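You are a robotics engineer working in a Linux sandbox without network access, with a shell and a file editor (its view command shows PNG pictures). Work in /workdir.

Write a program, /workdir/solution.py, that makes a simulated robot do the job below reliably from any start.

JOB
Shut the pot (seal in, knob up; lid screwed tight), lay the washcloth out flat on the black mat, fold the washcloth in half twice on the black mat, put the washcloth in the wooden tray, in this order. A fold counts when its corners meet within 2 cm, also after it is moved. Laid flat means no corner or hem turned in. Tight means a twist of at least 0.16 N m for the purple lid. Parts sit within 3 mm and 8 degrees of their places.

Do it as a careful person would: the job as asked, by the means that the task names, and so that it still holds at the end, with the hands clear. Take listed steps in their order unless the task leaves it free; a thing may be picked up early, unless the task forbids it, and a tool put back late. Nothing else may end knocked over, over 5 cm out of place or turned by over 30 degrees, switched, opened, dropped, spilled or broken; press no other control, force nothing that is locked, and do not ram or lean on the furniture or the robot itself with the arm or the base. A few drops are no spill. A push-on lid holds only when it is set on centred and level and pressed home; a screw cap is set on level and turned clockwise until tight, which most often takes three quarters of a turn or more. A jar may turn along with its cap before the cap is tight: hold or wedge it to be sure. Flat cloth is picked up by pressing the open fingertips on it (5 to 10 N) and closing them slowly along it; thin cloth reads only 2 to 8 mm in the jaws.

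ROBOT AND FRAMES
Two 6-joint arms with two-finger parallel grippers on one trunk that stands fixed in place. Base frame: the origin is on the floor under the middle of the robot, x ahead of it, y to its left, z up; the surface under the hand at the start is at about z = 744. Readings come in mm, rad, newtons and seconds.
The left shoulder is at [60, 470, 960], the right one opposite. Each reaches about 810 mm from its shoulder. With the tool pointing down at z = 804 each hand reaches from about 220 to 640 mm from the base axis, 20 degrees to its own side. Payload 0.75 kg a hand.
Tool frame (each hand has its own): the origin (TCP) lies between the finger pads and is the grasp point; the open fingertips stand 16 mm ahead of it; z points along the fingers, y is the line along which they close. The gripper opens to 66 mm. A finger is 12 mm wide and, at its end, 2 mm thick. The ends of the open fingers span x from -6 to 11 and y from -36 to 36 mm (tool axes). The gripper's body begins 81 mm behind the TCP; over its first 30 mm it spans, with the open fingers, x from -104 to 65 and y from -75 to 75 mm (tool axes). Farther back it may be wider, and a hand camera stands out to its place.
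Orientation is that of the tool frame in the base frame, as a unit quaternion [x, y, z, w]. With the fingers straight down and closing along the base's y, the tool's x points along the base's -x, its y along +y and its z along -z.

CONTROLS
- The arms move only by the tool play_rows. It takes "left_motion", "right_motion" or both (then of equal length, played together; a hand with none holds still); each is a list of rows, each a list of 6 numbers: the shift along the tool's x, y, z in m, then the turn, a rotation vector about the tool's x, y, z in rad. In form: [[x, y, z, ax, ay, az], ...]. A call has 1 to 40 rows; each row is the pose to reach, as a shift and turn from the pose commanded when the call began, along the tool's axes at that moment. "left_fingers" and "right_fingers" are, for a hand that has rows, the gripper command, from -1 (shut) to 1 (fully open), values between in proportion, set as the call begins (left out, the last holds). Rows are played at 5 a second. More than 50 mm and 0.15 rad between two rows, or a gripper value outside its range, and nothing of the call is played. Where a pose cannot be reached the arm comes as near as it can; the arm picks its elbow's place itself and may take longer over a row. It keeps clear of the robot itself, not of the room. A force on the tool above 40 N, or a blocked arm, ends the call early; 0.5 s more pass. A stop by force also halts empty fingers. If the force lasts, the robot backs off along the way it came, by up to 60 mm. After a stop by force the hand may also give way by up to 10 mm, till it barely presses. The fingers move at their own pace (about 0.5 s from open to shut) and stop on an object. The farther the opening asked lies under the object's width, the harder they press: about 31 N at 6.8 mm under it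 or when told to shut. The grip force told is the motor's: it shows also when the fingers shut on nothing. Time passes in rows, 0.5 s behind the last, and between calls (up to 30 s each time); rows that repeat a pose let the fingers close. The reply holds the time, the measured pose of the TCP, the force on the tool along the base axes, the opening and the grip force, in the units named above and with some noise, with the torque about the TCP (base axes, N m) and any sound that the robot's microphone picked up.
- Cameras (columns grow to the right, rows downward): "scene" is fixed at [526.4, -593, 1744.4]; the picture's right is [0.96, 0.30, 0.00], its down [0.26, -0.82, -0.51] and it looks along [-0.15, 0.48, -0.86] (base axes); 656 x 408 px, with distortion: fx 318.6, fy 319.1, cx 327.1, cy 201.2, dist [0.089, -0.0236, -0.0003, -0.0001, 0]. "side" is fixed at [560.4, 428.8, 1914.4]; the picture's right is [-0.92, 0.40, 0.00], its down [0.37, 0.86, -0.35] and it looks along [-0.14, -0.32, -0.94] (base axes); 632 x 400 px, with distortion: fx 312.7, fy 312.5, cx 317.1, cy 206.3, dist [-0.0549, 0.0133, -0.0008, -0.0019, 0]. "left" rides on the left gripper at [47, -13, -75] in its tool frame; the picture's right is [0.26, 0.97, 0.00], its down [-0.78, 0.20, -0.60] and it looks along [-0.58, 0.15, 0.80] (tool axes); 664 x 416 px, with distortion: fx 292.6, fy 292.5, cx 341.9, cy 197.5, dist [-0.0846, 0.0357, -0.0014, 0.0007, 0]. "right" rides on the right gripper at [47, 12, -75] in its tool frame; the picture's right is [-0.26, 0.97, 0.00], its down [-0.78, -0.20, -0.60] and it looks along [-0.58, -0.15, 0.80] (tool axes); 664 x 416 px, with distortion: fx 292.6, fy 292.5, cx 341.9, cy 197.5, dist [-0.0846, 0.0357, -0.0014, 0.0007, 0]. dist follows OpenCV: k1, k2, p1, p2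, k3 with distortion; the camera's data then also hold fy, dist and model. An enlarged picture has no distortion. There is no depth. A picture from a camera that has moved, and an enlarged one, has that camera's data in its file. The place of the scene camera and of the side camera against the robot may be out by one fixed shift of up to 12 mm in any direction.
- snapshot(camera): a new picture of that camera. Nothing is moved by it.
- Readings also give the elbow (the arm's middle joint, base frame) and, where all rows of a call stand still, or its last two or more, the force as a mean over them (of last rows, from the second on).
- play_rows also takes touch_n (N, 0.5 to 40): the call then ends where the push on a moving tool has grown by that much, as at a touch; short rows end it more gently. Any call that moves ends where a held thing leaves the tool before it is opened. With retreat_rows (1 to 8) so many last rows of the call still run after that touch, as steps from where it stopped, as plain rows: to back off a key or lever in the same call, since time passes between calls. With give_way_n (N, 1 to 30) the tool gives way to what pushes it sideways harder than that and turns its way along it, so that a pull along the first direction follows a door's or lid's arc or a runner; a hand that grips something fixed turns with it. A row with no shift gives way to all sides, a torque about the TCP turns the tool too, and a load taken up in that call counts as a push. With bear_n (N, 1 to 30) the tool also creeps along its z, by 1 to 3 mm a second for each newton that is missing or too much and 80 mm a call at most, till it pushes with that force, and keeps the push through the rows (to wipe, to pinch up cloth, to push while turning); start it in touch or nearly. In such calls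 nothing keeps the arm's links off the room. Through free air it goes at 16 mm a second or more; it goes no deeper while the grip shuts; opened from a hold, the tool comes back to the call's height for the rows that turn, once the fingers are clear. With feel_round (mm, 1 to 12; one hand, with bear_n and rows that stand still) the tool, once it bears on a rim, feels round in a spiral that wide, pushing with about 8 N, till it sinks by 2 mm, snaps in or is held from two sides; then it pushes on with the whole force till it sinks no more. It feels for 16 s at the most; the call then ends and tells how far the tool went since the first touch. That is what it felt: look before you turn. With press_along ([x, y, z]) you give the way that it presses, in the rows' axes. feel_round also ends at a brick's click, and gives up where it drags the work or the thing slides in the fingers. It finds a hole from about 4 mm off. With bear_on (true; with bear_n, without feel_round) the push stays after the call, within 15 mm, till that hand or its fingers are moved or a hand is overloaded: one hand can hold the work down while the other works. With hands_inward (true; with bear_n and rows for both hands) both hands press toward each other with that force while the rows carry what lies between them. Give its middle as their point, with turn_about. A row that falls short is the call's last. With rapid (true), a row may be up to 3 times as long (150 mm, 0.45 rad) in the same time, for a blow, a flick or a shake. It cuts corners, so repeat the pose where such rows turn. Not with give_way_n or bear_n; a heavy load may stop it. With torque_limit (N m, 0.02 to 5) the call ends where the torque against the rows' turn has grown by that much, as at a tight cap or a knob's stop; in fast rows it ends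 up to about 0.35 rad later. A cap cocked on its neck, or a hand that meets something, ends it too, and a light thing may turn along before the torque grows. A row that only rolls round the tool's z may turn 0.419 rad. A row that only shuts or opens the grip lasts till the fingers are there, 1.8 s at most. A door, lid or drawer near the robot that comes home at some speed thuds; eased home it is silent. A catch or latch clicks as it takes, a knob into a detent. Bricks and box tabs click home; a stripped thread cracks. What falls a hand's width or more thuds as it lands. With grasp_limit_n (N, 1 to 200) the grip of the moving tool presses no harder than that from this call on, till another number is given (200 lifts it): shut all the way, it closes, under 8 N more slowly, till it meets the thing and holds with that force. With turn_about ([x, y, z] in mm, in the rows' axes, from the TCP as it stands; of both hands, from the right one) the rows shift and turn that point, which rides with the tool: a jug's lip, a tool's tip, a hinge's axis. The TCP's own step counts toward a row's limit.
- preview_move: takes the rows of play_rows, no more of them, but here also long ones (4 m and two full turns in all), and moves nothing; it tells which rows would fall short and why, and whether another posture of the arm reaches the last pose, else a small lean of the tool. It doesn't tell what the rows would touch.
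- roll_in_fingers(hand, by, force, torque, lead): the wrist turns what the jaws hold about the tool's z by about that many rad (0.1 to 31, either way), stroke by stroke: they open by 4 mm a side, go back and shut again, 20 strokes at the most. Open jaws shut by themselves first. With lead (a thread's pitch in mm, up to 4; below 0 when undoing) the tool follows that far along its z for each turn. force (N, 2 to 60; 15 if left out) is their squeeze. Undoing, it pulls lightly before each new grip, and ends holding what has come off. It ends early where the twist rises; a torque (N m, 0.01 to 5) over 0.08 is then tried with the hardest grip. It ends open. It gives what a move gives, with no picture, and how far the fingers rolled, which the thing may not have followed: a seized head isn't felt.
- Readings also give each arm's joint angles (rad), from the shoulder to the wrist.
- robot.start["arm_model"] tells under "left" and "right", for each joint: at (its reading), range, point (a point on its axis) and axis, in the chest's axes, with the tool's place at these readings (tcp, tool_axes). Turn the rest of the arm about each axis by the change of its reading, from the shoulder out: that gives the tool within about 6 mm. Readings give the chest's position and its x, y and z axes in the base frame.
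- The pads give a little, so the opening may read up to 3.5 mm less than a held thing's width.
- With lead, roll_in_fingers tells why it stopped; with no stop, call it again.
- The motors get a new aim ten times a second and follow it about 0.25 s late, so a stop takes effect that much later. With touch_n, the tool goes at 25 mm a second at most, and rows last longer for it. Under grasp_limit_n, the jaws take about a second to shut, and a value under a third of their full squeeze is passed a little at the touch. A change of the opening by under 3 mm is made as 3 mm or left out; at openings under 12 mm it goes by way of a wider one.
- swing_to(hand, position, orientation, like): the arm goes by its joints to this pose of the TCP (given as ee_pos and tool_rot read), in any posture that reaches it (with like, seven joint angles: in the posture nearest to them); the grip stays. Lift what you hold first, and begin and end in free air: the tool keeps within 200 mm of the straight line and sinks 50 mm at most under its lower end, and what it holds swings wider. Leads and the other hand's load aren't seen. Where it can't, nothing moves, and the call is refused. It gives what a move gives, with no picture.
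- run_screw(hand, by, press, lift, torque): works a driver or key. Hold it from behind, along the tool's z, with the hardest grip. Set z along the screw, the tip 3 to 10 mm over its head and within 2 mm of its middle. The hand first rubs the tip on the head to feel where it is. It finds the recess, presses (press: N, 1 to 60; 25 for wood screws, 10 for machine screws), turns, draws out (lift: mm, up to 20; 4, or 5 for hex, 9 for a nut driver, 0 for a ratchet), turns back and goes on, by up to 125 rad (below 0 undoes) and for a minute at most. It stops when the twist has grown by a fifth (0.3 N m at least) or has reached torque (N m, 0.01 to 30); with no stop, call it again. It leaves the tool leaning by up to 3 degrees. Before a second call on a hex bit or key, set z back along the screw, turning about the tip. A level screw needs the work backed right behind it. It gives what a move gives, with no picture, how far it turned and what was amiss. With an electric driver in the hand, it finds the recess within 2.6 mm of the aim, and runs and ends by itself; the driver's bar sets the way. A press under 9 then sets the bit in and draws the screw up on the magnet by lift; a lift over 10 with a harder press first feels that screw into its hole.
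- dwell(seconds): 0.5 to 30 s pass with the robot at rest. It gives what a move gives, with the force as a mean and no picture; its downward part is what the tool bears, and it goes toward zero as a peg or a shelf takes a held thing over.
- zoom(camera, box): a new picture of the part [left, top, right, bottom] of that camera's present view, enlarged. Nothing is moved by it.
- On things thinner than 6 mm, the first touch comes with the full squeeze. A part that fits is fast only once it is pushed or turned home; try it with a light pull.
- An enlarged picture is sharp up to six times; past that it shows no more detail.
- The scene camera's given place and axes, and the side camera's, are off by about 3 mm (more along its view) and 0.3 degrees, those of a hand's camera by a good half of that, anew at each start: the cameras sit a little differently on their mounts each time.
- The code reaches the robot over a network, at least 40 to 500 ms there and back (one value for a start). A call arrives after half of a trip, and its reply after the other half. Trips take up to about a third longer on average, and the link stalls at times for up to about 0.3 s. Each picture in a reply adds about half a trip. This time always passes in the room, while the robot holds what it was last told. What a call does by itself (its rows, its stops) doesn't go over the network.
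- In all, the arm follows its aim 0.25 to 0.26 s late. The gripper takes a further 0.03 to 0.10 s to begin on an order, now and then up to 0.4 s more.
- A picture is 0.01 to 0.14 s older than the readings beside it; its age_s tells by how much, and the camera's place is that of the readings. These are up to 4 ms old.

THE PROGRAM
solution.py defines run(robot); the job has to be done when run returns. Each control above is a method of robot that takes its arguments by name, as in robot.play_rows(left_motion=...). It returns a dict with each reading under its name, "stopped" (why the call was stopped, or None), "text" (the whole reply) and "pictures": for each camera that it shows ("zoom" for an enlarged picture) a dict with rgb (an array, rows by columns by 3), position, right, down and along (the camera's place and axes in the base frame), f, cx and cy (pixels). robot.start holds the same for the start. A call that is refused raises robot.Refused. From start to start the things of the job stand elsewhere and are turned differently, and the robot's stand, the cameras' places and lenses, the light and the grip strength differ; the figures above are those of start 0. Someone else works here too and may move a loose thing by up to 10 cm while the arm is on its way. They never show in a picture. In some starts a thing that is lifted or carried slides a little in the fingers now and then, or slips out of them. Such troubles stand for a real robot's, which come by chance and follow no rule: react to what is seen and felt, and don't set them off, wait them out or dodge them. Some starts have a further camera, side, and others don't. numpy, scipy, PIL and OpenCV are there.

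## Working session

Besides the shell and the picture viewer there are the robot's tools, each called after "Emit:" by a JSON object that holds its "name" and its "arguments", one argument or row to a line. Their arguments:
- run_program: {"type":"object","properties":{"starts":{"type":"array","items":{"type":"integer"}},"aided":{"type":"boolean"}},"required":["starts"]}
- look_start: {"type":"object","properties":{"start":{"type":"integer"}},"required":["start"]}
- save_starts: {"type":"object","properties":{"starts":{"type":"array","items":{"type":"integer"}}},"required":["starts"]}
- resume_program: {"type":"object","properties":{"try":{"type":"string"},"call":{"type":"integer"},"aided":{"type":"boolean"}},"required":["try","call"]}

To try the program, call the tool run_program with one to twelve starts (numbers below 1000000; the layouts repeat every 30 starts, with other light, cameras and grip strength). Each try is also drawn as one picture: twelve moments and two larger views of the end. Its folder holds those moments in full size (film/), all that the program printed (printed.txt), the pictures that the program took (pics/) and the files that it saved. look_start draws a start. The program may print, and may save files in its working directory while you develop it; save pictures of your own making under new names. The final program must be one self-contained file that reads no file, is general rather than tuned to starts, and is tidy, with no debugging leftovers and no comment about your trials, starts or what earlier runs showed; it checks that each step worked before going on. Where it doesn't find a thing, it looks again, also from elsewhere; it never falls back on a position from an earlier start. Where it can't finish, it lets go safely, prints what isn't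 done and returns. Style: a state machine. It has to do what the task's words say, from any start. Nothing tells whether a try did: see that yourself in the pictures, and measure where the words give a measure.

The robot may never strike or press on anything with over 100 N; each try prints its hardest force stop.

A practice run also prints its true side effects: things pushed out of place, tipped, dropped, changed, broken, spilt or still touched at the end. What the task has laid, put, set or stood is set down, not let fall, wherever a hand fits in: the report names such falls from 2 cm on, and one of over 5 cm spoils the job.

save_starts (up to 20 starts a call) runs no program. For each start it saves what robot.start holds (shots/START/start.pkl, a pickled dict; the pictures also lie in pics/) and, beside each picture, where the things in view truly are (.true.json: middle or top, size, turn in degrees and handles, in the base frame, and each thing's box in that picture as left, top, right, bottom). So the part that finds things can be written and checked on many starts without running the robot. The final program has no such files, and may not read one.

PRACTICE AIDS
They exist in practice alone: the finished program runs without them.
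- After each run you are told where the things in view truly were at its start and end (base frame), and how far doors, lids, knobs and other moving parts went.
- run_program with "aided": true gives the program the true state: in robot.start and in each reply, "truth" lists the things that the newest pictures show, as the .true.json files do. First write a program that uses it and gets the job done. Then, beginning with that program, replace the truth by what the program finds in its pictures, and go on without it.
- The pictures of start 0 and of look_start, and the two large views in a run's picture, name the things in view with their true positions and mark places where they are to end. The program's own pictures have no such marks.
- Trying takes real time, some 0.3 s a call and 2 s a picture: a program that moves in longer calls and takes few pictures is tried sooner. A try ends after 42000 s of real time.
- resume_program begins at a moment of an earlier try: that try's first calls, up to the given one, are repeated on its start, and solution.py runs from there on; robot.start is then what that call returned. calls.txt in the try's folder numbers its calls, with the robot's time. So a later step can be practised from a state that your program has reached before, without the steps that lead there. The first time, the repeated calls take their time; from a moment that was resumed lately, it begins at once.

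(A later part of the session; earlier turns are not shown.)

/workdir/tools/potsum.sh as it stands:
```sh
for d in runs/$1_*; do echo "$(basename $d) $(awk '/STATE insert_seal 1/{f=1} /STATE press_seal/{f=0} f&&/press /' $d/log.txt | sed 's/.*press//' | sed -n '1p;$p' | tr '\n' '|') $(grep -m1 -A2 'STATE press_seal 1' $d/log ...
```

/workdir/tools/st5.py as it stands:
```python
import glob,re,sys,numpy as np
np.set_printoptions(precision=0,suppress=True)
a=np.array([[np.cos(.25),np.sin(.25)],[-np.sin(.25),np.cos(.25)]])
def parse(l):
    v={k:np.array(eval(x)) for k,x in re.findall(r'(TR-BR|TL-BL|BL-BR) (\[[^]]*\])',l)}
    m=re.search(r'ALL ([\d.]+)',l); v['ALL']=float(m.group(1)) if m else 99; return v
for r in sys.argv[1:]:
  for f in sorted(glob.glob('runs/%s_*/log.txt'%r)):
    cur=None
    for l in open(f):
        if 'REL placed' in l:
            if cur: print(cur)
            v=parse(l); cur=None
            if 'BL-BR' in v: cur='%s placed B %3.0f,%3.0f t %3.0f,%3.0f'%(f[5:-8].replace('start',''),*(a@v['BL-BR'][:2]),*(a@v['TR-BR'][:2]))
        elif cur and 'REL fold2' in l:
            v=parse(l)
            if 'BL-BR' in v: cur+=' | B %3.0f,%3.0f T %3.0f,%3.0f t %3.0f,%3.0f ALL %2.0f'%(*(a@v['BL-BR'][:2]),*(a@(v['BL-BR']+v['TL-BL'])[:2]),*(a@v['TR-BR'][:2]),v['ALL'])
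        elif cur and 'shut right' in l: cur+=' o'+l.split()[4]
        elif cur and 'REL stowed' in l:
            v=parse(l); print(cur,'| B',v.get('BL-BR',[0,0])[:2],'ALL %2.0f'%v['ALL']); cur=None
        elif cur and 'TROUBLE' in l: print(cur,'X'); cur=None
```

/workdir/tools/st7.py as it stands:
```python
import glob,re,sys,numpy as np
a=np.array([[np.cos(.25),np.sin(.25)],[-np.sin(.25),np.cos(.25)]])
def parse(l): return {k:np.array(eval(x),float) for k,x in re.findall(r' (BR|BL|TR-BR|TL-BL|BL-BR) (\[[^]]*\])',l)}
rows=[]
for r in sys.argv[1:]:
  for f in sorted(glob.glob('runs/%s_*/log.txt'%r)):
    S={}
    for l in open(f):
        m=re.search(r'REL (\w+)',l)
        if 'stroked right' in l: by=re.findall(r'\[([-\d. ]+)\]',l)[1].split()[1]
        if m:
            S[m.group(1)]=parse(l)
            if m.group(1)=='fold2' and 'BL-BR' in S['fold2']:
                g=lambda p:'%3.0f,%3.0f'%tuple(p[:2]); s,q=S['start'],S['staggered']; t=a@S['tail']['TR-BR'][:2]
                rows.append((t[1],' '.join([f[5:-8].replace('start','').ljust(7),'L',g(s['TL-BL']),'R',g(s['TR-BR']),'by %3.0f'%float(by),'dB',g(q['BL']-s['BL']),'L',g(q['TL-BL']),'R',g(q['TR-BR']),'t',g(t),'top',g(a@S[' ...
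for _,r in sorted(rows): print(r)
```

Emit:
{"name": "run_program", "arguments": {
  "starts": [140,141,142,143,144,145,146,147,148,149,151,152],
  "aided": true
}}

```text
start 140: the program ran to its end; ended at 522 s after 304 calls; force stops 0; side effects: none; picture: runs/221_start140/film.png
truly, at the start (base frame, mm): body butter pot middle [353.0, 337.0, 766.0], turned -120.0 degrees; white seal middle [324.0, 585.0, 746.0], turned 110.0 degrees; purple lid middle [375.0, 496.0, 750.0], turned 164.0 degrees; washcloth middle [572.0, 397.0, 760.0], its own corners [[609.0, 393.0, 747.0], [600.0, 302.0, 741.0], [522.0, 464.0, 741.0], [592.0, 554.0, 747.0]], 29% lying open; black mat top [490.0, 50.0, 744.0], turned -90.0 degrees; cloth tray top [465.0, -347.0, 746.0], turned -88.0 degrees
truly, at the end (base frame, mm): body butter pot middle [343.0, 342.0, 766.0], turned -127.0 degrees; white seal middle [343.0, 342.0, 792.0], turned 50.0 degrees; purple lid middle [343.0, 342.0, 793.0], turned 41.0 degrees; washcloth middle [429.0, -357.0, 750.0], its own corners [[494.0, -284.0, 747.0], [493.0, -297.0, 747.0], [502.0, -284.0, 754.0], [499.0, -283.0, 748.0]], 26% lying open; black mat top [490.0, 50.0, 744.0], turned -90.0 degrees; cloth tray top [465.0, -347.0, 746.0], turned -88.0 degrees; wooden tray middle [465.0, -347.0, 754.0], turned -88.0 degrees
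press_seal: the seal is not home
Done.

start 141: the program ran to its end; ended at 941 s after 535 calls; force stops 0; side effects: none; picture: runs/221_start141/film.png
truly, at the start (base frame, mm): body butter pot middle [404.0, 276.0, 766.0], turned -51.0 degrees; white seal middle [300.0, 306.0, 746.0], turned -160.0 degrees; purple lid middle [401.0, 503.0, 750.0], turned -74.0 degrees; washcloth middle [569.0, 361.0, 756.0], its own corners [[605.0, 353.0, 741.0], [632.0, 261.0, 748.0], [499.0, 405.0, 741.0], [556.0, 520.0, 742.0]], 35% lying open; black mat top [490.0, 0.0, 744.0], turned -90.0 degrees; cloth tray top [577.0, -377.0, 746.0], turned -83.0 degrees
truly, at the end (base frame, mm): body butter pot middle [398.0, 275.0, 766.0], turned -70.0 degrees; white seal middle [398.0, 275.0, 792.0], turned -177.0 degrees; purple lid middle [398.0, 275.0, 793.0], turned 148.0 degrees; washcloth middle [525.0, -390.0, 750.0], its own corners [[578.0, -305.0, 760.0], [576.0, -305.0, 747.0], [587.0, -311.0, 749.0], [587.0, -316.0, 747.0]], 27% lying open; black mat top [490.0, 0.0, 744.0], turned -90.0 degrees; cloth tray top [577.0, -377.0, 746.0], turned -83.0 degrees; wooden tray middle [577.0, -377.0, 754.0], turned -83.0 degrees
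fold_twice: the corners of the strip's tail do not meet
trail: from close by the cloth does not look as it did
Done.

start 142: the program ran to its end; ended at 892 s after 471 calls; force stops 0; side effects: none; picture: runs/221_start142/film.png
truly, at the start (base frame, mm): body butter pot middle [357.0, 288.0, 766.0], turned -29.0 degrees; white seal middle [347.0, 376.0, 746.0], turned 119.0 degrees; purple lid middle [338.0, 474.0, 750.0], turned -165.0 degrees; washcloth middle [580.0, 389.0, 765.0], its own corners [[588.0, 389.0, 741.0], [598.0, 290.0, 750.0], [532.0, 436.0, 741.0], [555.0, 515.0, 741.0]], 24% lying open; black mat top [490.0, 0.0, 744.0], turned -90.0 degrees; cloth tray top [558.0, -396.0, 746.0], turned -100.0 degrees
truly, at the end (base frame, mm): body butter pot middle [346.0, 289.0, 766.0], turned -54.0 degrees; white seal middle [346.0, 289.0, 792.0], turned 81.0 degrees; purple lid middle [346.0, 289.0, 793.0], turned 58.0 degrees; washcloth middle [501.0, -394.0, 750.0], its own corners [[576.0, -329.0, 755.0], [581.0, -342.0, 747.0], [581.0, -334.0, 748.0], [571.0, -326.0, 749.0]], 26% lying open; black mat top [490.0, 0.0, 744.0], turned -90.0 degrees; cloth tray top [558.0, -396.0, 746.0], turned -100.0 degrees; wooden tray middle [558.0, -396.0, 754.0], turned -100.0 degrees
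stretch: the cloth slipped or the hand was stopped
lay: the cloth slipped or the hand was stopped
Done.

start 143: the program ran to its end; ended at 2313 s after 1274 calls; force stops 0; side effects: none; picture: runs/221_start143/film.png
truly, at the start (base frame, mm): body butter pot middle [316.0, 413.0, 766.0], turned -118.0 degrees; white seal middle [238.0, 442.0, 746.0], turned -86.0 degrees; purple lid middle [277.0, 526.0, 750.0], turned -117.0 degrees; washcloth middle [508.0, 464.0, 760.0], its own corners [[530.0, 458.0, 741.0], [565.0, 387.0, 741.0], [420.0, 462.0, 742.0], [456.0, 606.0, 743.0]], 32% lying open; black mat top [440.0, 100.0, 744.0], turned -90.0 degrees; cloth tray top [457.0, -309.0, 746.0], turned -98.0 degrees; wooden tray middle [457.0, -309.0, 754.0], turned -98.0 degrees
truly, at the end (base frame, mm): body butter pot middle [306.0, 418.0, 766.0], turned -140.0 degrees; white seal middle [305.0, 418.0, 792.0], turned -111.0 degrees; purple lid middle [306.0, 418.0, 793.0], turned 100.0 degrees; washcloth middle [408.0, -311.0, 751.0], its own corners [[489.0, -257.0, 758.0], [483.0, -249.0, 756.0], [486.0, -253.0, 763.0], [477.0, -265.0, 753.0]], 26% lying open; black mat top [440.0, 100.0, 744.0], turned -90.0 degrees; cloth tray top [457.0, -309.0, 746.0], turned -98.0 degrees; wooden tray middle [457.0, -309.0, 754.0], turned -98.0 degrees
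look_into_tray: the folds have come apart
trail: the cloth does not hang from the hand
fold_twice: the second fold is not neat
fold_twice: the corners of the strip's tail do not meet
fold_twice: the cloth slipped or the hand was stopped
look_into_tray: the folds have come apart
trail: the cloth does not hang from the hand
Done.

start 144: the program ran to its end; ended at 612 s after 332 calls; force stops 0; side effects: none; picture: runs/221_start144/film.png
truly, at the start (base frame, mm): body butter pot middle [332.0, 393.0, 766.0], turned -32.0 degrees; white seal middle [302.0, 480.0, 746.0], turned 97.0 degrees; purple lid middle [416.0, 602.0, 750.0], turned 58.0 degrees; washcloth middle [567.0, 470.0, 764.0], its own corners [[575.0, 477.0, 741.0], [606.0, 374.0, 748.0], [503.0, 510.0, 741.0], [573.0, 600.0, 745.0]], 23% lying open; black mat top [490.0, 100.0, 744.0], turned -90.0 degrees; cloth tray top [522.0, -302.0, 746.0], turned -96.0 degrees; wooden tray middle [522.0, -302.0, 754.0], turned -96.0 degrees
truly, at the end (base frame, mm): body butter pot middle [322.0, 393.0, 766.0], turned -49.0 degrees; white seal middle [322.0, 393.0, 792.0], turned 61.0 degrees; purple lid middle [322.0, 393.0, 793.0], turned -74.0 degrees; washcloth middle [477.0, -304.0, 750.0], its own corners [[552.0, -248.0, 747.0], [548.0, -239.0, 749.0], [557.0, -244.0, 752.0], [557.0, -243.0, 756.0]], 27% lying open; black mat top [490.0, 100.0, 744.0], turned -90.0 degrees; cloth tray top [522.0, -302.0, 746.0], turned -96.0 degrees; wooden tray middle [522.0, -302.0, 754.0], turned -96.0 degrees
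stretch: the cloth slipped or the hand was stopped
Done.

start 145: the program ran to its end; ended at 728 s after 398 calls; force stops 0; side effects: none; picture: runs/221_start145/film.png
truly, at the start (base frame, mm): body butter pot middle [305.0, 290.0, 766.0], turned 112.0 degrees; white seal middle [452.0, 281.0, 746.0], turned -134.0 degrees; purple lid middle [493.0, 537.0, 750.0], turned 129.0 degrees; washcloth middle [597.0, 357.0, 758.0], its own corners [[633.0, 369.0, 745.0], [647.0, 262.0, 755.0], [536.0, 333.0, 742.0], [540.0, 493.0, 742.0]], 34% lying open; black mat top [540.0, 0.0, 744.0], turned -90.0 degrees; cloth tray top [560.0, -387.0, 746.0], turned -90.0 degrees
truly, at the end (base frame, mm): body butter pot middle [324.0, 292.0, 766.0], turned 94.0 degrees; white seal middle [324.0, 292.0, 793.0], turned -161.0 degrees; purple lid middle [324.0, 292.0, 793.0], turned -26.0 degrees; washcloth middle [504.0, -399.0, 751.0], its own corners [[571.0, -324.0, 756.0], [571.0, -323.0, 750.0], [563.0, -324.0, 750.0], [569.0, -330.0, 747.0]], 26% lying open; black mat top [540.0, 0.0, 744.0], turned -90.0 degrees; cloth tray top [560.0, -387.0, 746.0], turned -90.0 degrees; wooden tray middle [560.0, -387.0, 754.0], turned -90.0 degrees
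press_seal: the seal is not home
stretch: the cloth slipped or the hand was stopped
stretch: the cloth slipped or the hand was stopped
Done.

start 146: the program ran to its end; ended at 552 s after 342 calls; force stops 0; side effects: none; picture: runs/221_start146/film.png
truly, at the start (base frame, mm): body butter pot middle [359.0, 287.0, 766.0], turned 99.0 degrees; white seal middle [375.0, 390.0, 746.0], turned 108.0 degrees; purple lid middle [485.0, 545.0, 750.0], turned 42.0 degrees; washcloth middle [629.0, 344.0, 766.0], its own corners [[626.0, 337.0, 741.0], [658.0, 245.0, 749.0], [556.0, 376.0, 741.0], [622.0, 486.0, 741.0]], 25% lying open; black mat top [540.0, 0.0, 744.0], turned -90.0 degrees; cloth tray top [586.0, -406.0, 746.0], turned -83.0 degrees
truly, at the end (base frame, mm): body butter pot middle [346.0, 285.0, 766.0], turned 55.0 degrees; white seal middle [345.0, 285.0, 792.0], turned 47.0 degrees; purple lid middle [346.0, 285.0, 793.0], turned -129.0 degrees; washcloth middle [542.0, -425.0, 750.0], its own corners [[598.0, -346.0, 752.0], [598.0, -349.0, 747.0], [604.0, -343.0, 757.0], [602.0, -343.0, 753.0]], 26% lying open; black mat top [540.0, 0.0, 744.0], turned -90.0 degrees; cloth tray top [586.0, -406.0, 746.0], turned -83.0 degrees; wooden tray middle [586.0, -406.0, 754.0], turned -83.0 degrees
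Done.

start 147: the program ran to its end; ended at 1113 s after 593 calls; force stops 0; side effects: none; picture: runs/221_start147/film.png
truly, at the start (base frame, mm): body butter pot middle [392.0, 283.0, 766.0], turned 119.0 degrees; white seal middle [422.0, 377.0, 746.0], turned -171.0 degrees; purple lid middle [389.0, 484.0, 750.0], turned -93.0 degrees; washcloth middle [613.0, 379.0, 757.0], its own corners [[634.0, 372.0, 741.0], [620.0, 285.0, 741.0], [537.0, 445.0, 741.0], [600.0, 518.0, 747.0]], 27% lying open; black mat top [540.0, 0.0, 744.0], turned -90.0 degrees; cloth tray top [607.0, -371.0, 746.0], turned -97.0 degrees
truly, at the end (base frame, mm): body butter pot middle [388.0, 282.0, 766.0], turned 111.0 degrees; white seal middle [387.0, 283.0, 792.0], turned 166.0 degrees; purple lid middle [388.0, 282.0, 793.0], turned 149.0 degrees; washcloth middle [559.0, -376.0, 750.0], its own corners [[627.0, -305.0, 751.0], [635.0, -307.0, 750.0], [634.0, -310.0, 752.0], [632.0, -316.0, 747.0]], 26% lying open; black mat top [540.0, 0.0, 744.0], turned -90.0 degrees; cloth tray top [607.0, -371.0, 746.0], turned -97.0 degrees; wooden tray middle [607.0, -371.0, 754.0], turned -97.0 degrees
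look_into_tray: the folds have come apart
Done.

start 148: the program ran to its end; ended at 1452 s after 744 calls; force stops 0; side effects: none; picture: runs/221_start148/film.png
truly, at the start (base frame, mm): body butter pot middle [378.0, 364.0, 766.0], turned 94.0 degrees; white seal middle [335.0, 501.0, 746.0], turned -24.0 degrees; purple lid middle [431.0, 571.0, 750.0], turned 79.0 degrees; washcloth middle [556.0, 422.0, 760.0], its own corners [[582.0, 416.0, 741.0], [624.0, 332.0, 751.0], [497.0, 378.0, 743.0], [511.0, 569.0, 742.0]], 34% lying open; black mat top [490.0, 50.0, 744.0], turned -90.0 degrees; cloth tray top [531.0, -329.0, 746.0], turned -97.0 degrees; wooden tray middle [531.0, -329.0, 754.0], turned -97.0 degrees
truly, at the end (base frame, mm): body butter pot middle [374.0, 364.0, 766.0], turned 86.0 degrees; purple lid middle [374.0, 364.0, 793.0], turned -75.0 degrees; washcloth middle [476.0, -323.0, 750.0], its own corners [[552.0, -260.0, 750.0], [549.0, -259.0, 758.0], [550.0, -267.0, 747.0], [548.0, -258.0, 749.0]], 26% lying open; black mat top [490.0, 50.0, 744.0], turned -90.0 degrees; cloth tray top [531.0, -329.0, 746.0], turned -97.0 degrees; wooden tray middle [531.0, -329.0, 754.0], turned -97.0 degrees
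look_into_tray: the folds have come apart
trail: the cloth does not hang from the hand
look_into_tray: the folds have come apart
trail: the cloth does not hang from the hand
lay: the cloth slipped or the hand was stopped
Done.

start 149: the program ran to its end; ended at 527 s after 293 calls; force stops 0; side effects: none; picture: runs/221_start149/film.png
truly, at the start (base frame, mm): body butter pot middle [348.0, 278.0, 766.0], turned -176.0 degrees; white seal middle [407.0, 524.0, 746.0], turned 71.0 degrees; purple lid middle [315.0, 374.0, 750.0], turned -179.0 degrees; washcloth middle [579.0, 399.0, 757.0], its own corners [[626.0, 402.0, 742.0], [637.0, 322.0, 741.0], [527.0, 400.0, 741.0], [527.0, 555.0, 743.0]], 34% lying open; black mat top [490.0, 0.0, 744.0], turned -90.0 degrees; cloth tray top [499.0, -372.0, 746.0], turned -86.0 degrees
truly, at the end (base frame, mm): body butter pot middle [421.0, 253.0, 766.0], turned 177.0 degrees; white seal middle [421.0, 253.0, 792.0], turned 27.0 degrees; purple lid middle [421.0, 253.0, 793.0], turned 75.0 degrees; washcloth middle [457.0, -384.0, 750.0], its own corners [[526.0, -320.0, 747.0], [522.0, -311.0, 750.0], [527.0, -313.0, 751.0], [529.0, -312.0, 755.0]], 26% lying open; black mat top [490.0, 0.0, 744.0], turned -90.0 degrees; cloth tray top [499.0, -372.0, 746.0], turned -86.0 degrees; wooden tray middle [499.0, -372.0, 754.0], turned -86.0 degrees
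Done.

start 151: the program ran to its end; ended at 1961 s after 1034 calls; force stops 0; side effects: none; picture: runs/221_start151/film.png
truly, at the start (base frame, mm): body butter pot middle [446.0, 289.0, 766.0], turned -64.0 degrees; white seal middle [361.0, 307.0, 746.0], turned -175.0 degrees; purple lid middle [412.0, 507.0, 750.0], turned -92.0 degrees; washcloth middle [627.0, 368.0, 763.0], its own corners [[663.0, 378.0, 741.0], [699.0, 279.0, 749.0], [511.0, 372.0, 741.0], [567.0, 476.0, 741.0]], 26% lying open; black mat top [540.0, 0.0, 744.0], turned -90.0 degrees; cloth tray top [532.0, -413.0, 746.0], turned -75.0 degrees
truly, at the end (base frame, mm): body butter pot middle [435.0, 291.0, 766.0], turned -79.0 degrees; white seal middle [435.0, 292.0, 792.0], turned 173.0 degrees; purple lid middle [435.0, 291.0, 793.0], turned 129.0 degrees; washcloth middle [561.0, -418.0, 750.0], its own corners [[604.0, -328.0, 758.0], [602.0, -328.0, 759.0], [614.0, -336.0, 747.0], [603.0, -329.0, 755.0]], 26% lying open; black mat top [540.0, 0.0, 744.0], turned -90.0 degrees; cloth tray top [532.0, -413.0, 746.0], turned -75.0 degrees; wooden tray middle [532.0, -413.0, 754.0], turned -75.0 degrees
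fold_twice: the second fold is not neat
Done.

start 152: the program ran to its end; ended at 1062 s after 647 calls; force stops 0; side effects: none; picture: runs/221_start152/film.png
truly, at the start (base frame, mm): body butter pot middle [318.0, 627.0, 766.0], turned -85.0 degrees; white seal middle [351.0, 351.0, 746.0], turned 7.0 degrees; purple lid middle [325.0, 470.0, 750.0], turned 90.0 degrees; washcloth middle [563.0, 427.0, 763.0], its own corners [[599.0, 435.0, 748.0], [598.0, 323.0, 752.0], [485.0, 410.0, 744.0], [493.0, 538.0, 746.0]], 24% lying open; black mat top [490.0, 50.0, 744.0], turned -90.0 degrees; cloth tray top [509.0, -323.0, 746.0], turned -94.0 degrees
truly, at the end (base frame, mm): body butter pot middle [308.0, 570.0, 766.0], turned -109.0 degrees; white seal middle [307.0, 570.0, 792.0], turned -23.0 degrees; purple lid middle [308.0, 570.0, 793.0], turned -16.0 degrees; washcloth middle [460.0, -332.0, 750.0], its own corners [[532.0, -259.0, 756.0], [532.0, -260.0, 748.0], [534.0, -267.0, 749.0], [536.0, -276.0, 750.0]], 26% lying open; black mat top [490.0, 50.0, 744.0], turned -90.0 degrees; cloth tray top [509.0, -323.0, 746.0], turned -94.0 degrees; wooden tray middle [509.0, -323.0, 754.0], turned -94.0 degrees
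fold_twice: the corners of the strip's tail do not meet
fold_once: the first fold is not neat
Done.
```

```bash
cd /workdir; python3 tools/st5.py 221; sh tools/potsum.sh 221 | cut -c1-220 | head -40
```

```text
221_140 placed B   7,-10 t   4,  4 | B  10,  0 T   7,  3 t   3,  4 ALL 13 o2.7 | B [ 9 13] ALL 17
221_141 placed B -11, -0 t   1,  7 | B  -7,  8 T  -8, 10 t   2,  7 ALL 18 o5.0 | B [-9 11] ALL 19
221_142 placed B  -9, -3 t  -2,  8 | B  -6,  8 T -13, 10 t  -3,  8 ALL 16 o5.6 | B [-5 13] ALL 19
221_143 placed B   3,  0 t  -3,  9 | B   4,  8 T   4, 13 t  -3, 10 ALL 14 o7.3 | B [7 4] ALL 11
221_143 placed B  41,-37 t -15, 14 | B  45,-40 T  48,-41 t -15, 14 ALL 84 X
221_143 placed B   9, 10 t   8, 19 | B  12, 19 T  11, 21 t  10, 18 ALL 24 o2.1 | B [20 12] ALL 34
221_143 placed B  12,  3 t  16, 15 | B  15, 12 T   6, 17 t  15, 16 ALL 22 o4.9 | B [ 9 12] ALL 18
221_144 placed B   0,-15 t  -6,  6 | B   5, -4 T   4, -3 t  -5,  5 ALL 16 o4.1 | B [5 5] ALL 12
221_145 placed B   0, -3 t  -8,  8 | B   1,  4 T   1,  6 t  -9, 10 ALL 14 o4.3 | B [2 6] ALL 11
221_146 placed B   1, -0 t  -4,  2 | B   6,  5 T   2, 10 t  -1,  4 ALL 14 o4.2 | B [6 6] ALL 13
221_147 placed B  -6,  9 t  -2, 13 | B  -2, 12 T  -3, 15 t  -3, 16 ALL 17 o1.5 | B [ 9 -3] ALL 36
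221_147 placed B  -3, -7 t -10, 12 | B   1, -3 T   2, -0 t  -8, 12 ALL 19 o4.4 | B [2 6] ALL 13
221_148 placed B  -6,-16 t -10, 10 | B   3, -9 T  -0, -8 t -10, 10 ALL 23 o1.8 | B [  6 -15] ALL 33
221_148 placed B  -1,-17 t  -7,  7 | B   1,-15 T   1,-12 t  -7,  7 ALL 25 o2.0 | B [-1 -9] ALL 26
221_148 placed B   3,-17 t  -2,  5 | B   5, -8 T   4, -5 t  -2,  5 ALL 17 o4.4 | B [-1  8] ALL 14
221_149 placed B   2,-13 t  -5,  2 | B   7, -3 T   1, -0 t  -2,  3 ALL 11 o4.6 | B [3 8] ALL 12
221_151 placed B  -5,  1 t -11, 12 | B  -0,  7 T  -1,  9 t -13, 15 ALL 19 X
221_151 placed B  -6, -7 t  -7, -3 | B  -3,  1 T  -5,  3 t  -7,  4 ALL 13 o3.7 | B [-12   8] ALL 19
221_152 placed B  -3, 14 t  -4, 17 | B  -3, 16 T  -2, 20 t  -2, 16 ALL 20 o5.5 | B [-4 17] ALL 18
221_start140  touch [-0.9  0.5  4.3] [-1.9  1.  -0.5]| 24.43 [ 2.5 -0.5 20.1] [-2.4  1.2 -3.7]| tilt 9 [785.0, 805.0] rise  -0.51 rim 1.82  -3.72 rim 1.92  lid  0.26  strokes 274.63 170.29  1
221_start141  touch [-0.8  0.5  7.5] [-0.6  0.6 -0.2]| 22.66 [ 2.1 -1.6 20.7] [-1.1  1.4 -4.9]| tilt 0 [786.0, 798.0] rise  -3.98 rim 0.75  lid  0.14  strokes 274.78 181.69  2
221_start142  touch [-0.8  0.1  7. ] [-1.   0.2  0.3]| 19.46 [ 1.  -2.  21.4] [-0.8  0.4 -1.1]| tilt 2 [790.0, 804.0] rise  -3.18 rim 0.82  lid  1.15  strokes 273.99 187.98  2
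221_start143  touch [ 0.8 -0.5  2.1] [-0.5  0.4 -0.3]| 34.2 [ 4.1 -1.2 20.2] [-4.3  1.3 -6.3]| tilt 0 [786.0, 798.0] rise  -3.56 rim 0.8  lid  0.95  strokes 274.03 187.89  7
221_start144  touch [ 0.5 -0.1  5.9] [-0.8  0.2 -0.7]| 24.26 [ 5.6 -0.7 16.1] [-0.8  0.7 -3.3]| tilt 1 [788.0, 801.0] rise  -3.47 rim 0.54  lid  0.54  strokes 273.9 181.27  1
221_start145  touch [0.6 0.1 1.7] [ 0.9  0.5 -0.2]| 26.81 [ 4.6 -2.7 21.6] [-1.4  1.9 -4.2]| tilt 6 [787.0, 805.0] rise  0.64 rim 0.09  -3.44 rim 0.37  lid  0.01  strokes 274.34 181.52  3
221_start146  touch [0.8 0.1 2.6] [-0.5 -0.5 -0.9]| 19.18 [ 2.  -0.  20.7] [-0.3 -0.2 -0.5]| tilt 1 [790.0, 804.0] rise  -3.64 rim -0.52  lid  -0.15  strokes 274.28 211.67  0
221_start147  touch [ 0.5 -0.1  3.8] [ 0.2  0.4 -0.4]| 23.9 [ 2.5 -1.1 20. ] [-1.5  1.  -5.7]| tilt 0 [786.0, 798.0] rise  -3.77 rim 0.91  lid  0.16  strokes 274.54 170.69  1
221_start148  touch [-2.8  1.2  1.5] [-0.6  0.  -0.7]| 29.11 [ 4.8 -1.6 18.1] [-3.9  1.2 -6.8]| tilt 0 [786.0, 799.0] rise  -3.91 rim 2.64  lid  -0.24  strokes 274.67 176.49  5
221_start149  touch [-0.5  0.2  6.1] [-1.1  0.3 -0.8]| 25.55 [ 2.4 -2.4 21.5] [-2.4  1.5 -5.2]| tilt 0 [786.0, 798.0] rise  -3.33 rim 0.79  lid  -0.35  strokes 274.07 171.93  0
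221_start151  touch [ 1.2 -0.7  1.1] [-0.3  0.1  1. ]| 28.94 [ 5.9 -2.5 21.8] [-4.1  2.3 -7.5]| tilt 0 [786.0, 799.0] rise  -3.65 rim 1.1  lid  0.79  strokes 274.46 181.48  1
221_start152  touch [1.3 0.1 2.5] [-0.8 -0.6 -0.6]| 31.75 [ 3.1  1.6 19. ] [-5.9 -2.1 -6.3]| tilt 0 [786.0, 798.0] rise  -3.89 rim -0.86  lid  -0.65  strokes 157.29 157.43 153.85  2
```

```bash
cd /workdir && python3 tools/st7.py 221; cat tools/st5.py
```

```text
221_151 L  -1,  0 R  -6, -2 by  -6 dB   4,-15 L  -5, 14 R  -6, -2 t  -8, -7 top  -2,  3
221_149 L  -2, -1 R  -3,  2 by  -7 dB   5,-13 L  -7, 12 R  -2,  1 t  -5,  2 top  -6,  2
221_146 L  -2, -3 R  -2, -3 by  -6 dB   5,-16 L  -7, 13 R  -2, -4 t  -2,  3 top  -4,  5
221_148 L  -3,  0 R  -3, -6 by  -4 dB   4,-17 L  -8, 17 R  -3, -6 t  -2,  4 top  -1,  2
221_140 L  -3, -3 R   0, -3 by  -5 dB   5,-13 L  -8, 10 R   0, -4 t   4,  4 top  -3,  3
221_144 L  -3,  1 R  -1,  1 by  -6 dB   5,-14 L  -8, 14 R  -1,  1 t  -6,  6 top  -1,  1
221_148 L   4,  5 R  -4, -2 by  -8 dB   5,-19 L  -1, 24 R  -4, -2 t  -7,  7 top  -0,  3
221_142 L  -2,  1 R  -1, -3 by -10 dB   5,-14 L  -7, 15 R  -1, -3 t  -2,  8 top  -7,  2
221_145 L   0,  0 R  -5, -1 by  -7 dB   5,-17 L  -6, 16 R  -4, -2 t -10,  8 top   0,  2
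221_141 L -17,-17 R  -2,-10 by  -9 dB   4,-19 L -22,  2 R  -1,-11 t   1,  8 top  -0,  2
221_143 L   0,  1 R  -3,  0 by  -6 dB   7,-18 L  -7, 19 R  -2, -1 t  -3,  9 top   0,  5
221_148 L  -1,  4 R  -4, -5 by  -6 dB   3,-15 L  -4, 19 R  -4, -5 t -10, 11 top  -3,  1
221_147 L  -1, -5 R  -1, -6 by  -6 dB   4,-15 L  -5, 10 R   1, -7 t  -1, 12 top  -1,  3
221_147 L  -1,  0 R  12,-17 by  -6 dB   6,-19 L  -7, 19 R  14,-17 t  -9, 12 top   1,  3
221_151 L   1,  2 R  -4, -4 by  -6 dB   4,-11 L  -3, 13 R  -4, -4 t -11, 12 top  -0,  2
221_143 L   3,  2 R  -1,  0 by  -7 dB   3,-15 L   0, 17 R   0,  0 t -14, 13 top   3, -1
221_143 L  -5,  0 R   8, -9 by  -6 dB   6,-16 L -11, 15 R   9, -9 t  15, 16 top  -9,  5
221_152 L  -1, -3 R  -2, -7 by  -8 dB   7,-20 L  -8, 17 R  -3, -6 t  -4, 17 top   1,  4
221_143 L  -1, -2 R  -4, -8 by  -6 dB   7,-17 L  -8, 15 R  -4, -8 t   8, 19 top  -1,  2
import glob,re,sys,numpy as np
np.set_printoptions(precision=0,suppress=True)
a=np.array([[np.cos(.25),np.sin(.25)],[-np.sin(.25),np.cos(.25)]])
def parse(l):
    v={k:np.array(eval(x)) for k,x in re.findall(r'(TR-BR|TL-BL|BL-BR) (\[[^]]*\])',l)}
    m=re.search(r'ALL ([\d.]+)',l); v['ALL']=float(m.group(1)) if m else 99; return v
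for r in sys.argv[1:]:
  for f in sorted(glob.glob('runs/%s_*/log.txt'%r)):
    cur=None
    for l in open(f):
        if 'REL placed' in l:
            if cur: print(cur)
            v=parse(l); cur=None
            if 'BL-BR' in v: cur='%s placed B %3.0f,%3.0f t %3.0f,%3.0f'%(f[5:-8].replace('start',''),*(a@v['BL-BR'][:2]),*(a@v['TR-BR'][:2]))
        elif cur and 'REL fold2' in l:
            v=parse(l)
            if 'BL-BR' in v: cur+=' | B %3.0f,%3.0f T %3.0f,%3.0f t %3.0f,%3.0f ALL %2.0f'%(*(a@v['BL-BR'][:2]),*(a@(v['BL-BR']+v['TL-BL'])[:2]),*(a@v['TR-BR'][:2]),v['ALL'])
        elif cur and 'shut right' in l: cur+=' o'+l.split()[4]
        elif cur and 'REL stowed' in l:
            v=parse(l); print(cur,'| B',v.get('BL-BR',[0,0])[:2],'ALL %2.0f'%v['ALL']); cur=None
        elif cur and 'TROUBLE' in l: print(cur,'X'); cur=None
```

```bash
cd /workdir && for s in 143 147 148; do echo == $s; grep -n "REL stowed\|SLIP\|MEASURES\|measures\|TROUBLE\|TAIL" runs/221_start$s/log.txt | cut -c1-230; done; cat src/60_clothview.py
```

```text
== 143
233:[262 478s] TAIL off plan [-7.8 10.6] turn [4.3 5.3] notch [-1.7  0.8] at [443.2  90.4]
238:[266 480s] TAIL off plan [-0.6 -0.7] turn [-1.2  1. ] notch [-3.2  1.7] at [443.7  89.1]
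269:[309 544s] REL stowed BR [482,-252,3] TR-BR [1,5,2] BL [489,-248,7] TL-BL [2,2,-3] BL-BR [7,4,4] ALL 10.9 xy 10.8
273:[314 547s] SLIP [-6.1  0.1] yaw -1.4
274:[314 547s] TROUBLE look_into_tray the folds have come apart
291:[333 581s] TROUBLE trail the cloth does not hang from the hand
451:[526 956s] TAIL off plan [-12.7  10.3] turn [  0.5 -31.8] notch [-19.2  11.6] at [438.6  89. ]
456:[530 959s] TAIL off plan [ 52.3 -21.3] turn [-48.5  57.6] notch [-2.9  5. ] at [502.3  67.2]
465:[544 975s] TROUBLE fold_twice the second fold is not neat
598:[707 1299s] TAIL not seen
603:[711 1301s] TAIL not seen
608:[715 1304s] TAIL off plan [-17.4  24.7] turn [8.3 6.2] notch [-19.4  16.2] at [430.4 101.6]
609:[715 1304s] TROUBLE fold_twice the corners of the strip's tail do not meet
739:[876 1632s] TROUBLE fold_twice the cloth slipped or the hand was stopped
863:[1020 1903s] TAIL off plan [-15.8   7.2] turn [4.  5.3] notch [-3.4  1.4] at [436.3  81.1]
868:[1024 1906s] TAIL off plan [-1.3  1.4] turn [-0.9  0.9] notch [-3.1  1.7] at [436.4  81.3]
899:[1067 1968s] REL stowed BR [469,-262,5] TR-BR [11,29,3] BL [489,-250,14] TL-BL [-8,19,-5] BL-BR [20,12,9] ALL 33.5 xy 33.2
903:[1072 1972s] SLIP [-16.1  20.6] yaw -2.41
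904:[1072 1972s] TROUBLE look_into_tray the folds have come apart
921:[1091 2006s] TROUBLE trail the cloth does not hang from the hand
1033:[1221 2239s] TAIL off plan [-20.6  12.2] turn [4.2 1.4] notch [-3.1  2.1] at [430.4  88.9]
1038:[1225 2241s] TAIL off plan [-1.3  1.2] turn [ 0.5 -0.6] notch [-1.8  0.7] at [430.3  88.6]
1069:[1268 2306s] REL stowed BR [479,-266,9] TR-BR [12,8,5] BL [488,-254,19] TL-BL [-3,4,-7] BL-BR [9,12,10] ALL 18.0 xy 17.1
1073:[1273 2309s] SLIP [-4.9  1.4] yaw -8.43
== 147
231:[256 473s] TAIL off plan [6.3 8.7] turn [0.5 1.1] notch [-1.3  1.4] at [494.3  81. ]
236:[260 476s] TAIL off plan [-0.6  1.1] turn [0.9 0.1] notch [-1.4  1.3] at [494.1  81.2]
267:[303 545s] REL stowed BR [651,-325,3] TR-BR [0,32,2] BL [660,-328,3] TL-BL [-8,33,3] BL-BR [9,-3,0] ALL 36.2 xy 36.1
271:[308 550s] SLIP [-21.2  31.8] yaw -7.2
272:[308 550s] TROUBLE look_into_tray the folds have come apart
461:[540 1033s] TAIL off plan [ 9.7 16.4] turn [0.9 2.9] notch [-1.7  0.5] at [493.1  88.3]
466:[544 1036s] TAIL off plan [  1.5 -10. ] turn [-1.8  1. ] notch [-11.   15.4] at [498.1  78.8]
497:[587 1105s] REL stowed BR [633,-321,3] TR-BR [-5,11,4] BL [635,-315,8] TL-BL [1,3,-2] BL-BR [2,6,5] ALL 12.7 xy 12.1
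501:[592 1110s] SLIP [-6.   0.2] yaw -2.2
== 148
221:[241 464s] TAIL off plan [-12.8  12.6] turn [0.5 4.1] notch [-13.1   7.5] at [437.8  79. ]
226:[245 468s] TAIL off plan [-5.1  5.1] turn [-1.5  2.3] notch [-12.6   7.9] at [438.1  78.8]
257:[288 542s] REL stowed BR [502,-234,5] TR-BR [-19,6,3] BL [508,-249,5] TL-BL [-10,7,1] BL-BR [6,-15,0] ALL 32.8 xy 32.6
261:[293 547s] SLIP [-20.3  23.6] yaw 21.99
262:[293 547s] TROUBLE look_into_tray the folds have come apart
279:[312 590s] TROUBLE trail the cloth does not hang from the hand
386:[438 856s] TAIL off plan [-27.   13.9] turn [1.3 7. ] notch [-10.6   7.9] at [423.8  76.8]
391:[442 859s] TAIL off plan [-3.9  5.3] turn [-1.7  3.4] notch [-10.4   8.1] at [423.8  76.8]
422:[485 934s] REL stowed BR [512,-250,3] TR-BR [-14,12,7] BL [511,-259,18] TL-BL [-1,9,-13] BL-BR [-1,-9,15] ALL 26.0 xy 24.7
426:[490 939s] SLIP [-13.8  19.9] yaw 11.47
427:[490 939s] TROUBLE look_into_tray the folds have come apart
444:[509 977s] TROUBLE trail the cloth does not hang from the hand
499:[571 1119s] TROUBLE lay the cloth slipped or the hand was stopped
599:[691 1366s] TAIL off plan [-8.  16.6] turn [2.4 2.1] notch [-1.6  1.1] at [441.6  84.1]
604:[695 1369s] TAIL off plan [-0.9 -1. ] turn [-2.3 -0.5] notch [-4.5  3.1] at [441.7  82.4]
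635:[738 1443s] REL stowed BR [544,-272,3] TR-BR [-2,9,2] BL [543,-264,14] TL-BL [3,-1,-8] BL-BR [-1,8,11] ALL 13.6 xy 9.2
639:[743 1448s] SLIP [-0.4  7. ] yaw -5.52
CLOTH_SIDE = 296.0
CLOTH_THICKNESS = 1.5
CLOTH_Z = MAT_Z + CLOTH_THICKNESS
FIRST_STRIPE = 30.0
# The bluntness from which on a corner's tip stands up, and from which on it is turned in.
RAISED_TIP, TURNED_TIP = 20.0, 25.0


def yellowness(colour):
    return -0.5 * colour[..., 0] + 2 * colour[..., 1]


def cloth_masks(colour, step):
    """Where a plan shows cloth, and where it shows the cloth's white stripes."""
    blue, green, light = np.nan_to_num(colour).transpose(2, 0, 1)
    yellow = cv2.morphologyEx(np.uint8((yellowness(colour) > 0.62) & (green > 0.11) & (light > -1.25)), cv2.MORPH_OPEN, disc(2 / step))
    total, weight = (cv2.GaussianBlur(np.float32(image), (0, 0), 6 / step) for image in (light * yellow, yellow))
    shaded = (np.abs(blue + 0.53) < 0.1) & (green > -0.02) & (light > total / (weight + 1e-6) - 0.3)
    white = ((light > -0.05) & (blue < -0.2) & ~is_wood(colour)) | shaded
    white &= cv2.dilate(yellow, disc(12 / step)) > 0
    cloth = cv2.morphologyEx(yellow | white, cv2.MORPH_CLOSE, disc(7 / step))
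    return cv2.morphologyEx(cloth, cv2.MORPH_OPEN, disc(2 / step)) > 0, (cloth > 0) & (yellow == 0)


def fit_line(points):
    """A point on the line, its direction from the first point to the last, and the largest miss."""
    middle = points.mean(axis=0)
    direction = np.linalg.svd(points - middle)[2][0]
    direction = direction * np.sign(direction @ (points[-1] - points[0]) + 1e-9)
    return middle, direction, np.abs((points - middle) @ across(direction)).max()


def crossing(a, along_a, b, along_b):
    return a + along_a * ((b - a) @ across(along_b)) / (along_a @ across(along_b) + 1e-9)


class Spot:
    """A place on a straight stretch of the cloth's rim, and the way into the cloth from there."""

    def __init__(self, place, inward):
        self.place, self.inward = place, inward

    @staticmethod
    def between(first, second):
        """The middle of the side that runs anticlockwise from one corner to the other."""
        return Spot((first.place + second.place) / 2, across(unit(second.place - first.place)))

    def seen_in(self, view):
        """This spot, shifted in or out to where the rim lies in another view; None if that is not there."""
        offsets = view.outline[view.clear] - self.place
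        depths = (offsets @ self.inward)[np.abs(offsets @ across(self.inward)) < 45]
        depths = depths[np.abs(depths) < 22]
        return Spot(self.place + np.median(depths) * self.inward, self.inward) if len(depths) > 8 else None


class Edge(Spot):
    """A place on the cloth's outline."""

    def __init__(self, view, index):
        super().__init__(view.along(index, 0), across(unit(view.along(index, 16) - view.along(index, -16))))

    def seen_in(self, view):
        """The same edge in another view; None if it is not there."""
        distances = np.linalg.norm(view.outline - self.place, axis=1)
        edges = (Edge(view, index) for index in np.argsort(distances) if view.clear[index] and distances[index] < 22)
        return next((edge for edge in edges if edge.inward @ self.inward > 0.7), None)


class Corner:
    """A sharp bend of the cloth's outline.

    Its score tells how much it is like a flat corner of the hem, striped which leg the stripes run along,
    and gap how much of its tip is missing."""

    def __init__(self, view, index, span=np.arange(6, 35, 2)):
        lines = [fit_line(view.along(index, way * span)) for way in (1, -1)]
        self.view, self.index = view, index
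        self.legs = np.array([line[1] for line in lines])
        self.angle = np.arccos(np.clip(self.legs[0] @ self.legs[1], -1, 1))
        self.inward = unit(self.legs.sum(axis=0))
        self.place = crossing(*lines[0][:2], *lines[1][:2])
        self.gap = float(np.linalg.norm(view.outline - self.place, axis=1).min())
        if self.gap > 25:
            self.place, self.gap = view.outline[index], 25.0
        self.hems = [view.straight_run(index, way) for way in (1, -1)]
        square = abs(self.angle - np.pi / 2) < 0.35 and max(line[2] for line in lines) < 4
        patterns = [self.pattern(view, *legs) for legs in (self.legs, self.legs[::-1])]
        self.score = max(patterns) if square else 0.0
        self.striped = int(np.argmax(patterns))

    def seen_in(self, view):
        """The nearest corner like this one in another view, a true one if there is any; None if the cloth is gone."""
        for corners in (view.true_corners, view.corners):
            near = [c for c in corners if length(c.place - self.place) < 32 and c.inward @ self.inward > 0.6]
            if near:
                return min(near, key=lambda corner: length(corner.place - self.place))
        return self if np.linalg.norm(view.outline - self.place, axis=1).min() < 12 else None

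    @property
    def tip(self):
        """The spot to scoop it by, across its very end."""
        return Spot(self.place + (self.gap - 6) * (6 < self.gap < 25) * self.inward, self.inward)

    def leg_along(self, way):
        return int(np.argmax(self.legs @ way))

    def beside(self, leg, distance=22.0):
        """The spot on one of its hems, this far from the tip."""
        normal = across(self.legs[leg])
        return Spot(self.place + distance * self.legs[leg], normal * np.sign(normal @ self.inward))

    def pattern(self, view, along, other):
        """The share of a stripe along one hem that is white, less the share of white beside it."""
        def white(offsets):
            places = self.place + np.arange(6, 43, 4)[:, None, None] * along + np.array(offsets)[:, None] * other
            return view.at(view.stripes, places).mean()

        return max(white(stripe + np.array([-2, 0, 2])) - 2 * white(stripe + np.array([-21, -17, -13, 13, 17]))
                   for stripe in FIRST_STRIPE + np.array([-3, 0, 3]))


class SheetCorner(Corner):
    """The corner that lies farthest in a direction, from the hems' course beside it."""

    def __init__(self, view, direction):
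        super().__init__(view, int(np.argmax(view.outline @ direction)), np.arange(16, 71, 2))

    def seen_in(self, view):
        """This corner, shifted to where its hems lie in another view; None if the cloth is gone."""
        offsets, normals, misses = view.outline[view.clear] - self.place, across(self.legs), []
        for leg, normal in zip(self.legs, normals):
            beside = (offsets @ normal)[(np.abs(offsets @ leg - 32) < 16) & (np.abs(offsets @ normal) < 14)]
            if len(beside) < 5:
                return self if np.linalg.norm(view.outline - self.place, axis=1).min() < 15 else None
            misses.append(np.median(beside))
        shifted = copy(self)
        shifted.place = self.place + np.linalg.lstsq(normals, misses, rcond=0.3)[0]
        return shifted


class ClothView:
    """The cloth as pictures show it from above: what all of them have as cloth at height z."""

    def __init__(self, plan, pictures, z=CLOTH_Z):
        self.plan = plan
        quiet, _DEV['nodump'] = _DEV.get('nodump'), True  # DEV
        self.parts = [ClothView(plan, [picture], z) for picture in pictures] if len(pictures) > 1 else []
        _DEV['nodump'] = quiet  # DEV
        seen = np.array([plan.draw(picture, z, picture.hidden) < 0.5 for picture in pictures])
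        masks, stripes = np.swapaxes([cloth_masks(plan.draw(picture, z), plan.step) for picture in pictures], 0, 1)
        self.stripes = ((stripes & seen).sum(axis=0) / np.maximum(seen.sum(axis=0), 1)).astype(np.float32)
        self.unseen = cv2.dilate((~seen.any(axis=0)).astype(np.float32), disc(4 / plan.step))
        mask = (masks & seen).any(axis=0) & (masks | ~seen).all(axis=0)
        contours = cv2.findContours(mask.astype(np.uint8), cv2.RETR_EXTERNAL, cv2.CHAIN_APPROX_NONE)[0]
        contour = max(contours, key=cv2.contourArea, default=None)
        self.area = 0.0 if contour is None else cv2.contourArea(contour) * plan.step ** 2
        self.found = self.area > 1200
        self.corners = []
        if self.found:
            self.mask = cv2.drawContours(np.zeros(plan.shape, np.uint8), [contour], -1, 1, -1) > 0
            self.middle = plan.xy[self.mask].mean(axis=0)
            self.trace(plan.place(contour[:, 0]))
            self.corners = [Corner(self, index) for index in self.bends()]
        if not quiet: dump_view(self, pictures, seen, z)  # DEV

    def trace(self, points):
        """The outline, a point every 2 mm, anticlockwise."""
        if (across(points - self.middle) * (np.roll(points, -1, axis=0) - points)).sum() < 0:
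            points = points[::-1]
        points = np.mean([np.roll(points, k, axis=0) for k in range(-1, 2)], axis=0)
        run = np.r_[0, np.cumsum(np.linalg.norm(np.diff(points, axis=0, append=points[:1]), axis=1))]
        marks = np.arange(0, run[-1], 2.0)
        self.outline = np.column_stack([np.interp(marks, run[:-1], c, period=run[-1]) for c in points.T])
        self.clear = self.at(self.unseen, self.outline[None])[0] < 0.5

    def at(self, image, places):
        cells = self.plan.cell(places).astype(np.float32)
        return cv2.remap(image, cells[..., 0], cells[..., 1], cv2.INTER_LINEAR, borderMode=cv2.BORDER_REPLICATE)

    def along(self, index, distance):
        return self.outline[(index + np.round(np.asarray(distance) / 2).astype(int)) % len(self.outline)]

    def bends(self):
        """Where the outline is in clear view and turns outwards most sharply."""
        ahead = unit(np.roll(self.outline, -10, axis=0) - self.outline)
        behind = unit(self.outline - np.roll(self.outline, 10, axis=0))
        bend = np.arctan2((across(behind) * ahead).sum(axis=1), (behind * ahead).sum(axis=1))
        near = range(-10, 11)
        sharpest = bend >= np.max([np.roll(bend, k) for k in near], axis=0)
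        return np.flatnonzero(sharpest & (bend > 0.8) & np.all([np.roll(self.clear, k) for k in near], axis=0))

    def straight_run(self, index, way):
        """How far the outline runs on from a corner without a kink."""
        for distance in range(24, int(CLOTH_SIDE), 6):
            first, last = (self.along(index, way * np.array([start, start + 16])) for start in (8, distance))
            if (unit(first[1] - first[0]) @ unit(last[1] - last[0]) < 0.9
                    or not self.clear[(index + way * (distance + 16) // 2) % len(self.clear)]):
                break
        return distance + 6

    def bluntness(self, place, inward):
        """How broad the corner at place is 5 mm behind its very end, in the picture that shows it sharpest."""
        widths = []
        for part in (part for part in self.parts if part.found):
            distances = np.linalg.norm(part.outline - place, axis=1)
            if distances.min() < 20 and part.clear[distances < 20].all():
                near = part.outline[distances < 40]
                widths.append(np.ptp((near @ across(inward))[near @ inward < (near @ inward).min() + 5]))
        return min(widths, default=0.0)

    def top_tip(self, corner):
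        """The tip of a folded cloth's top layer, from where its first stripe ends. corner's axes point out of the cloth."""
        run, found = np.arange(-90.0, 35.0), []
        for (along, out), nearest in zip((corner.axes, corner.axes[::-1]), (-6, 24)):
            for slope in np.arange(-0.42, 0.43, 0.03):
                way, side = unit(along + slope * out), unit(out - slope * along)
                lines = corner.centre + np.arange(nearest - 68, nearest)[:, None, None] * side + run[:, None] * way
                white = self.at(self.stripes, lines)
                shares = np.convolve(white[:, run < -25].mean(axis=1), np.bartlett(13), "same")
                best = np.argmax(shares)
                end = lines[best, np.argmax(np.cumsum(white[best] - 0.6))]
                found.append((shares[best], end + (FIRST_STRIPE - 4) * side))
        return max(found, key=lambda tip: tip[0])[1]

    @property
    def true_corners(self):
        """The corners of the hem that show in this view or in one of its pictures, the clearest first."""
        found = []
        for corner in sorted(chain(self.corners, *(part.corners for part in self.parts)), key=lambda c: -c.score):
            if corner.score > 0.45 and all(length(corner.place - other.place) > 20 for other in found):
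                found.append(corner)
        return found


class Sheet:
    """The outline taken as a four-sided sheet: its corners anticlockwise from the far left, its sides and its fill."""

    def __init__(self, view):
        angle = wrap(np.radians(cv2.minAreaRect(view.outline.astype(np.float32))[2]), np.pi / 2)
        self.corners = [SheetCorner(view, heading(angle + (2 * k + 1) * np.pi / 4)) for k in range(4)]
        self.far_left, self.near_left, self.near_right, self.far_right = self.corners
        self.places = np.array([corner.place for corner in self.corners])
        self.middle, self.turn = self.places.mean(axis=0), angle
        self.sides = np.linalg.norm(self.places - np.roll(self.places, -1, axis=0), axis=1)
        self.fill = view.area / max(cv2.contourArea(self.places.astype(np.float32)), 1.0)
        self.gaps = np.array([corner.gap for corner in self.corners])
        self.shown, self.share = view.clear.mean(), view.area / CLOTH_SIDE ** 2
        self.bluntness = {corner: view.bluntness(corner.place, unit(self.middle - corner.place)) for corner in self.corners}
        log("sheet", self.middle, "sides", self.sides, "fill %.3f" % self.fill, "gaps", self.gaps, "share %.3f" % self.share, "blunt", np.array(list(self.bluntness.values())).round(), "turn", np.degrees(angle))  # DEV

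    def measures(self, depth, width, under, over, gap):
        """Whether it is a full rectangle of this depth and width, give or take."""
        misses = self.sides - [depth, width, depth, width]
        return bool(((-under < misses) & (misses < over)).all() and abs(self.fill - 1) < 0.05
                    and self.gaps.max() < gap and self.shown > 0.85)


def hanging_length(picture, tip):
    """How far the cloth hangs down from tip; 0 if it does not."""
    step = 2.0
    sideways = at_height(across(unit((tip - picture.pose.p)[:2])), 0.0)
    drops, offsets = np.arange(0, tip[2] - MAT_Z, step), np.arange(-200, 201, step)
    pixels = picture.project(tip - drops[:, None, None] * UP + offsets[:, None] * sideways)
    cloth = cloth_masks(picture.sample(pixels), step)[0]
    labels = cv2.connectedComponents(cloth.astype(np.uint8))[1]
    below = labels[(drops > 20) & (drops < 120)][:, np.abs(offsets) < 50]
    dump('hang', picture.sample(pixels, picture.rgb.astype(np.float32)) * (0.6 + 0.4 * cloth[..., None]))  # DEV
    if (below > 0).mean() < 0.15:
        return 0.0
    return float(drops[(labels == np.bincount(below[below > 0]).argmax()).any(axis=1)].max())
```

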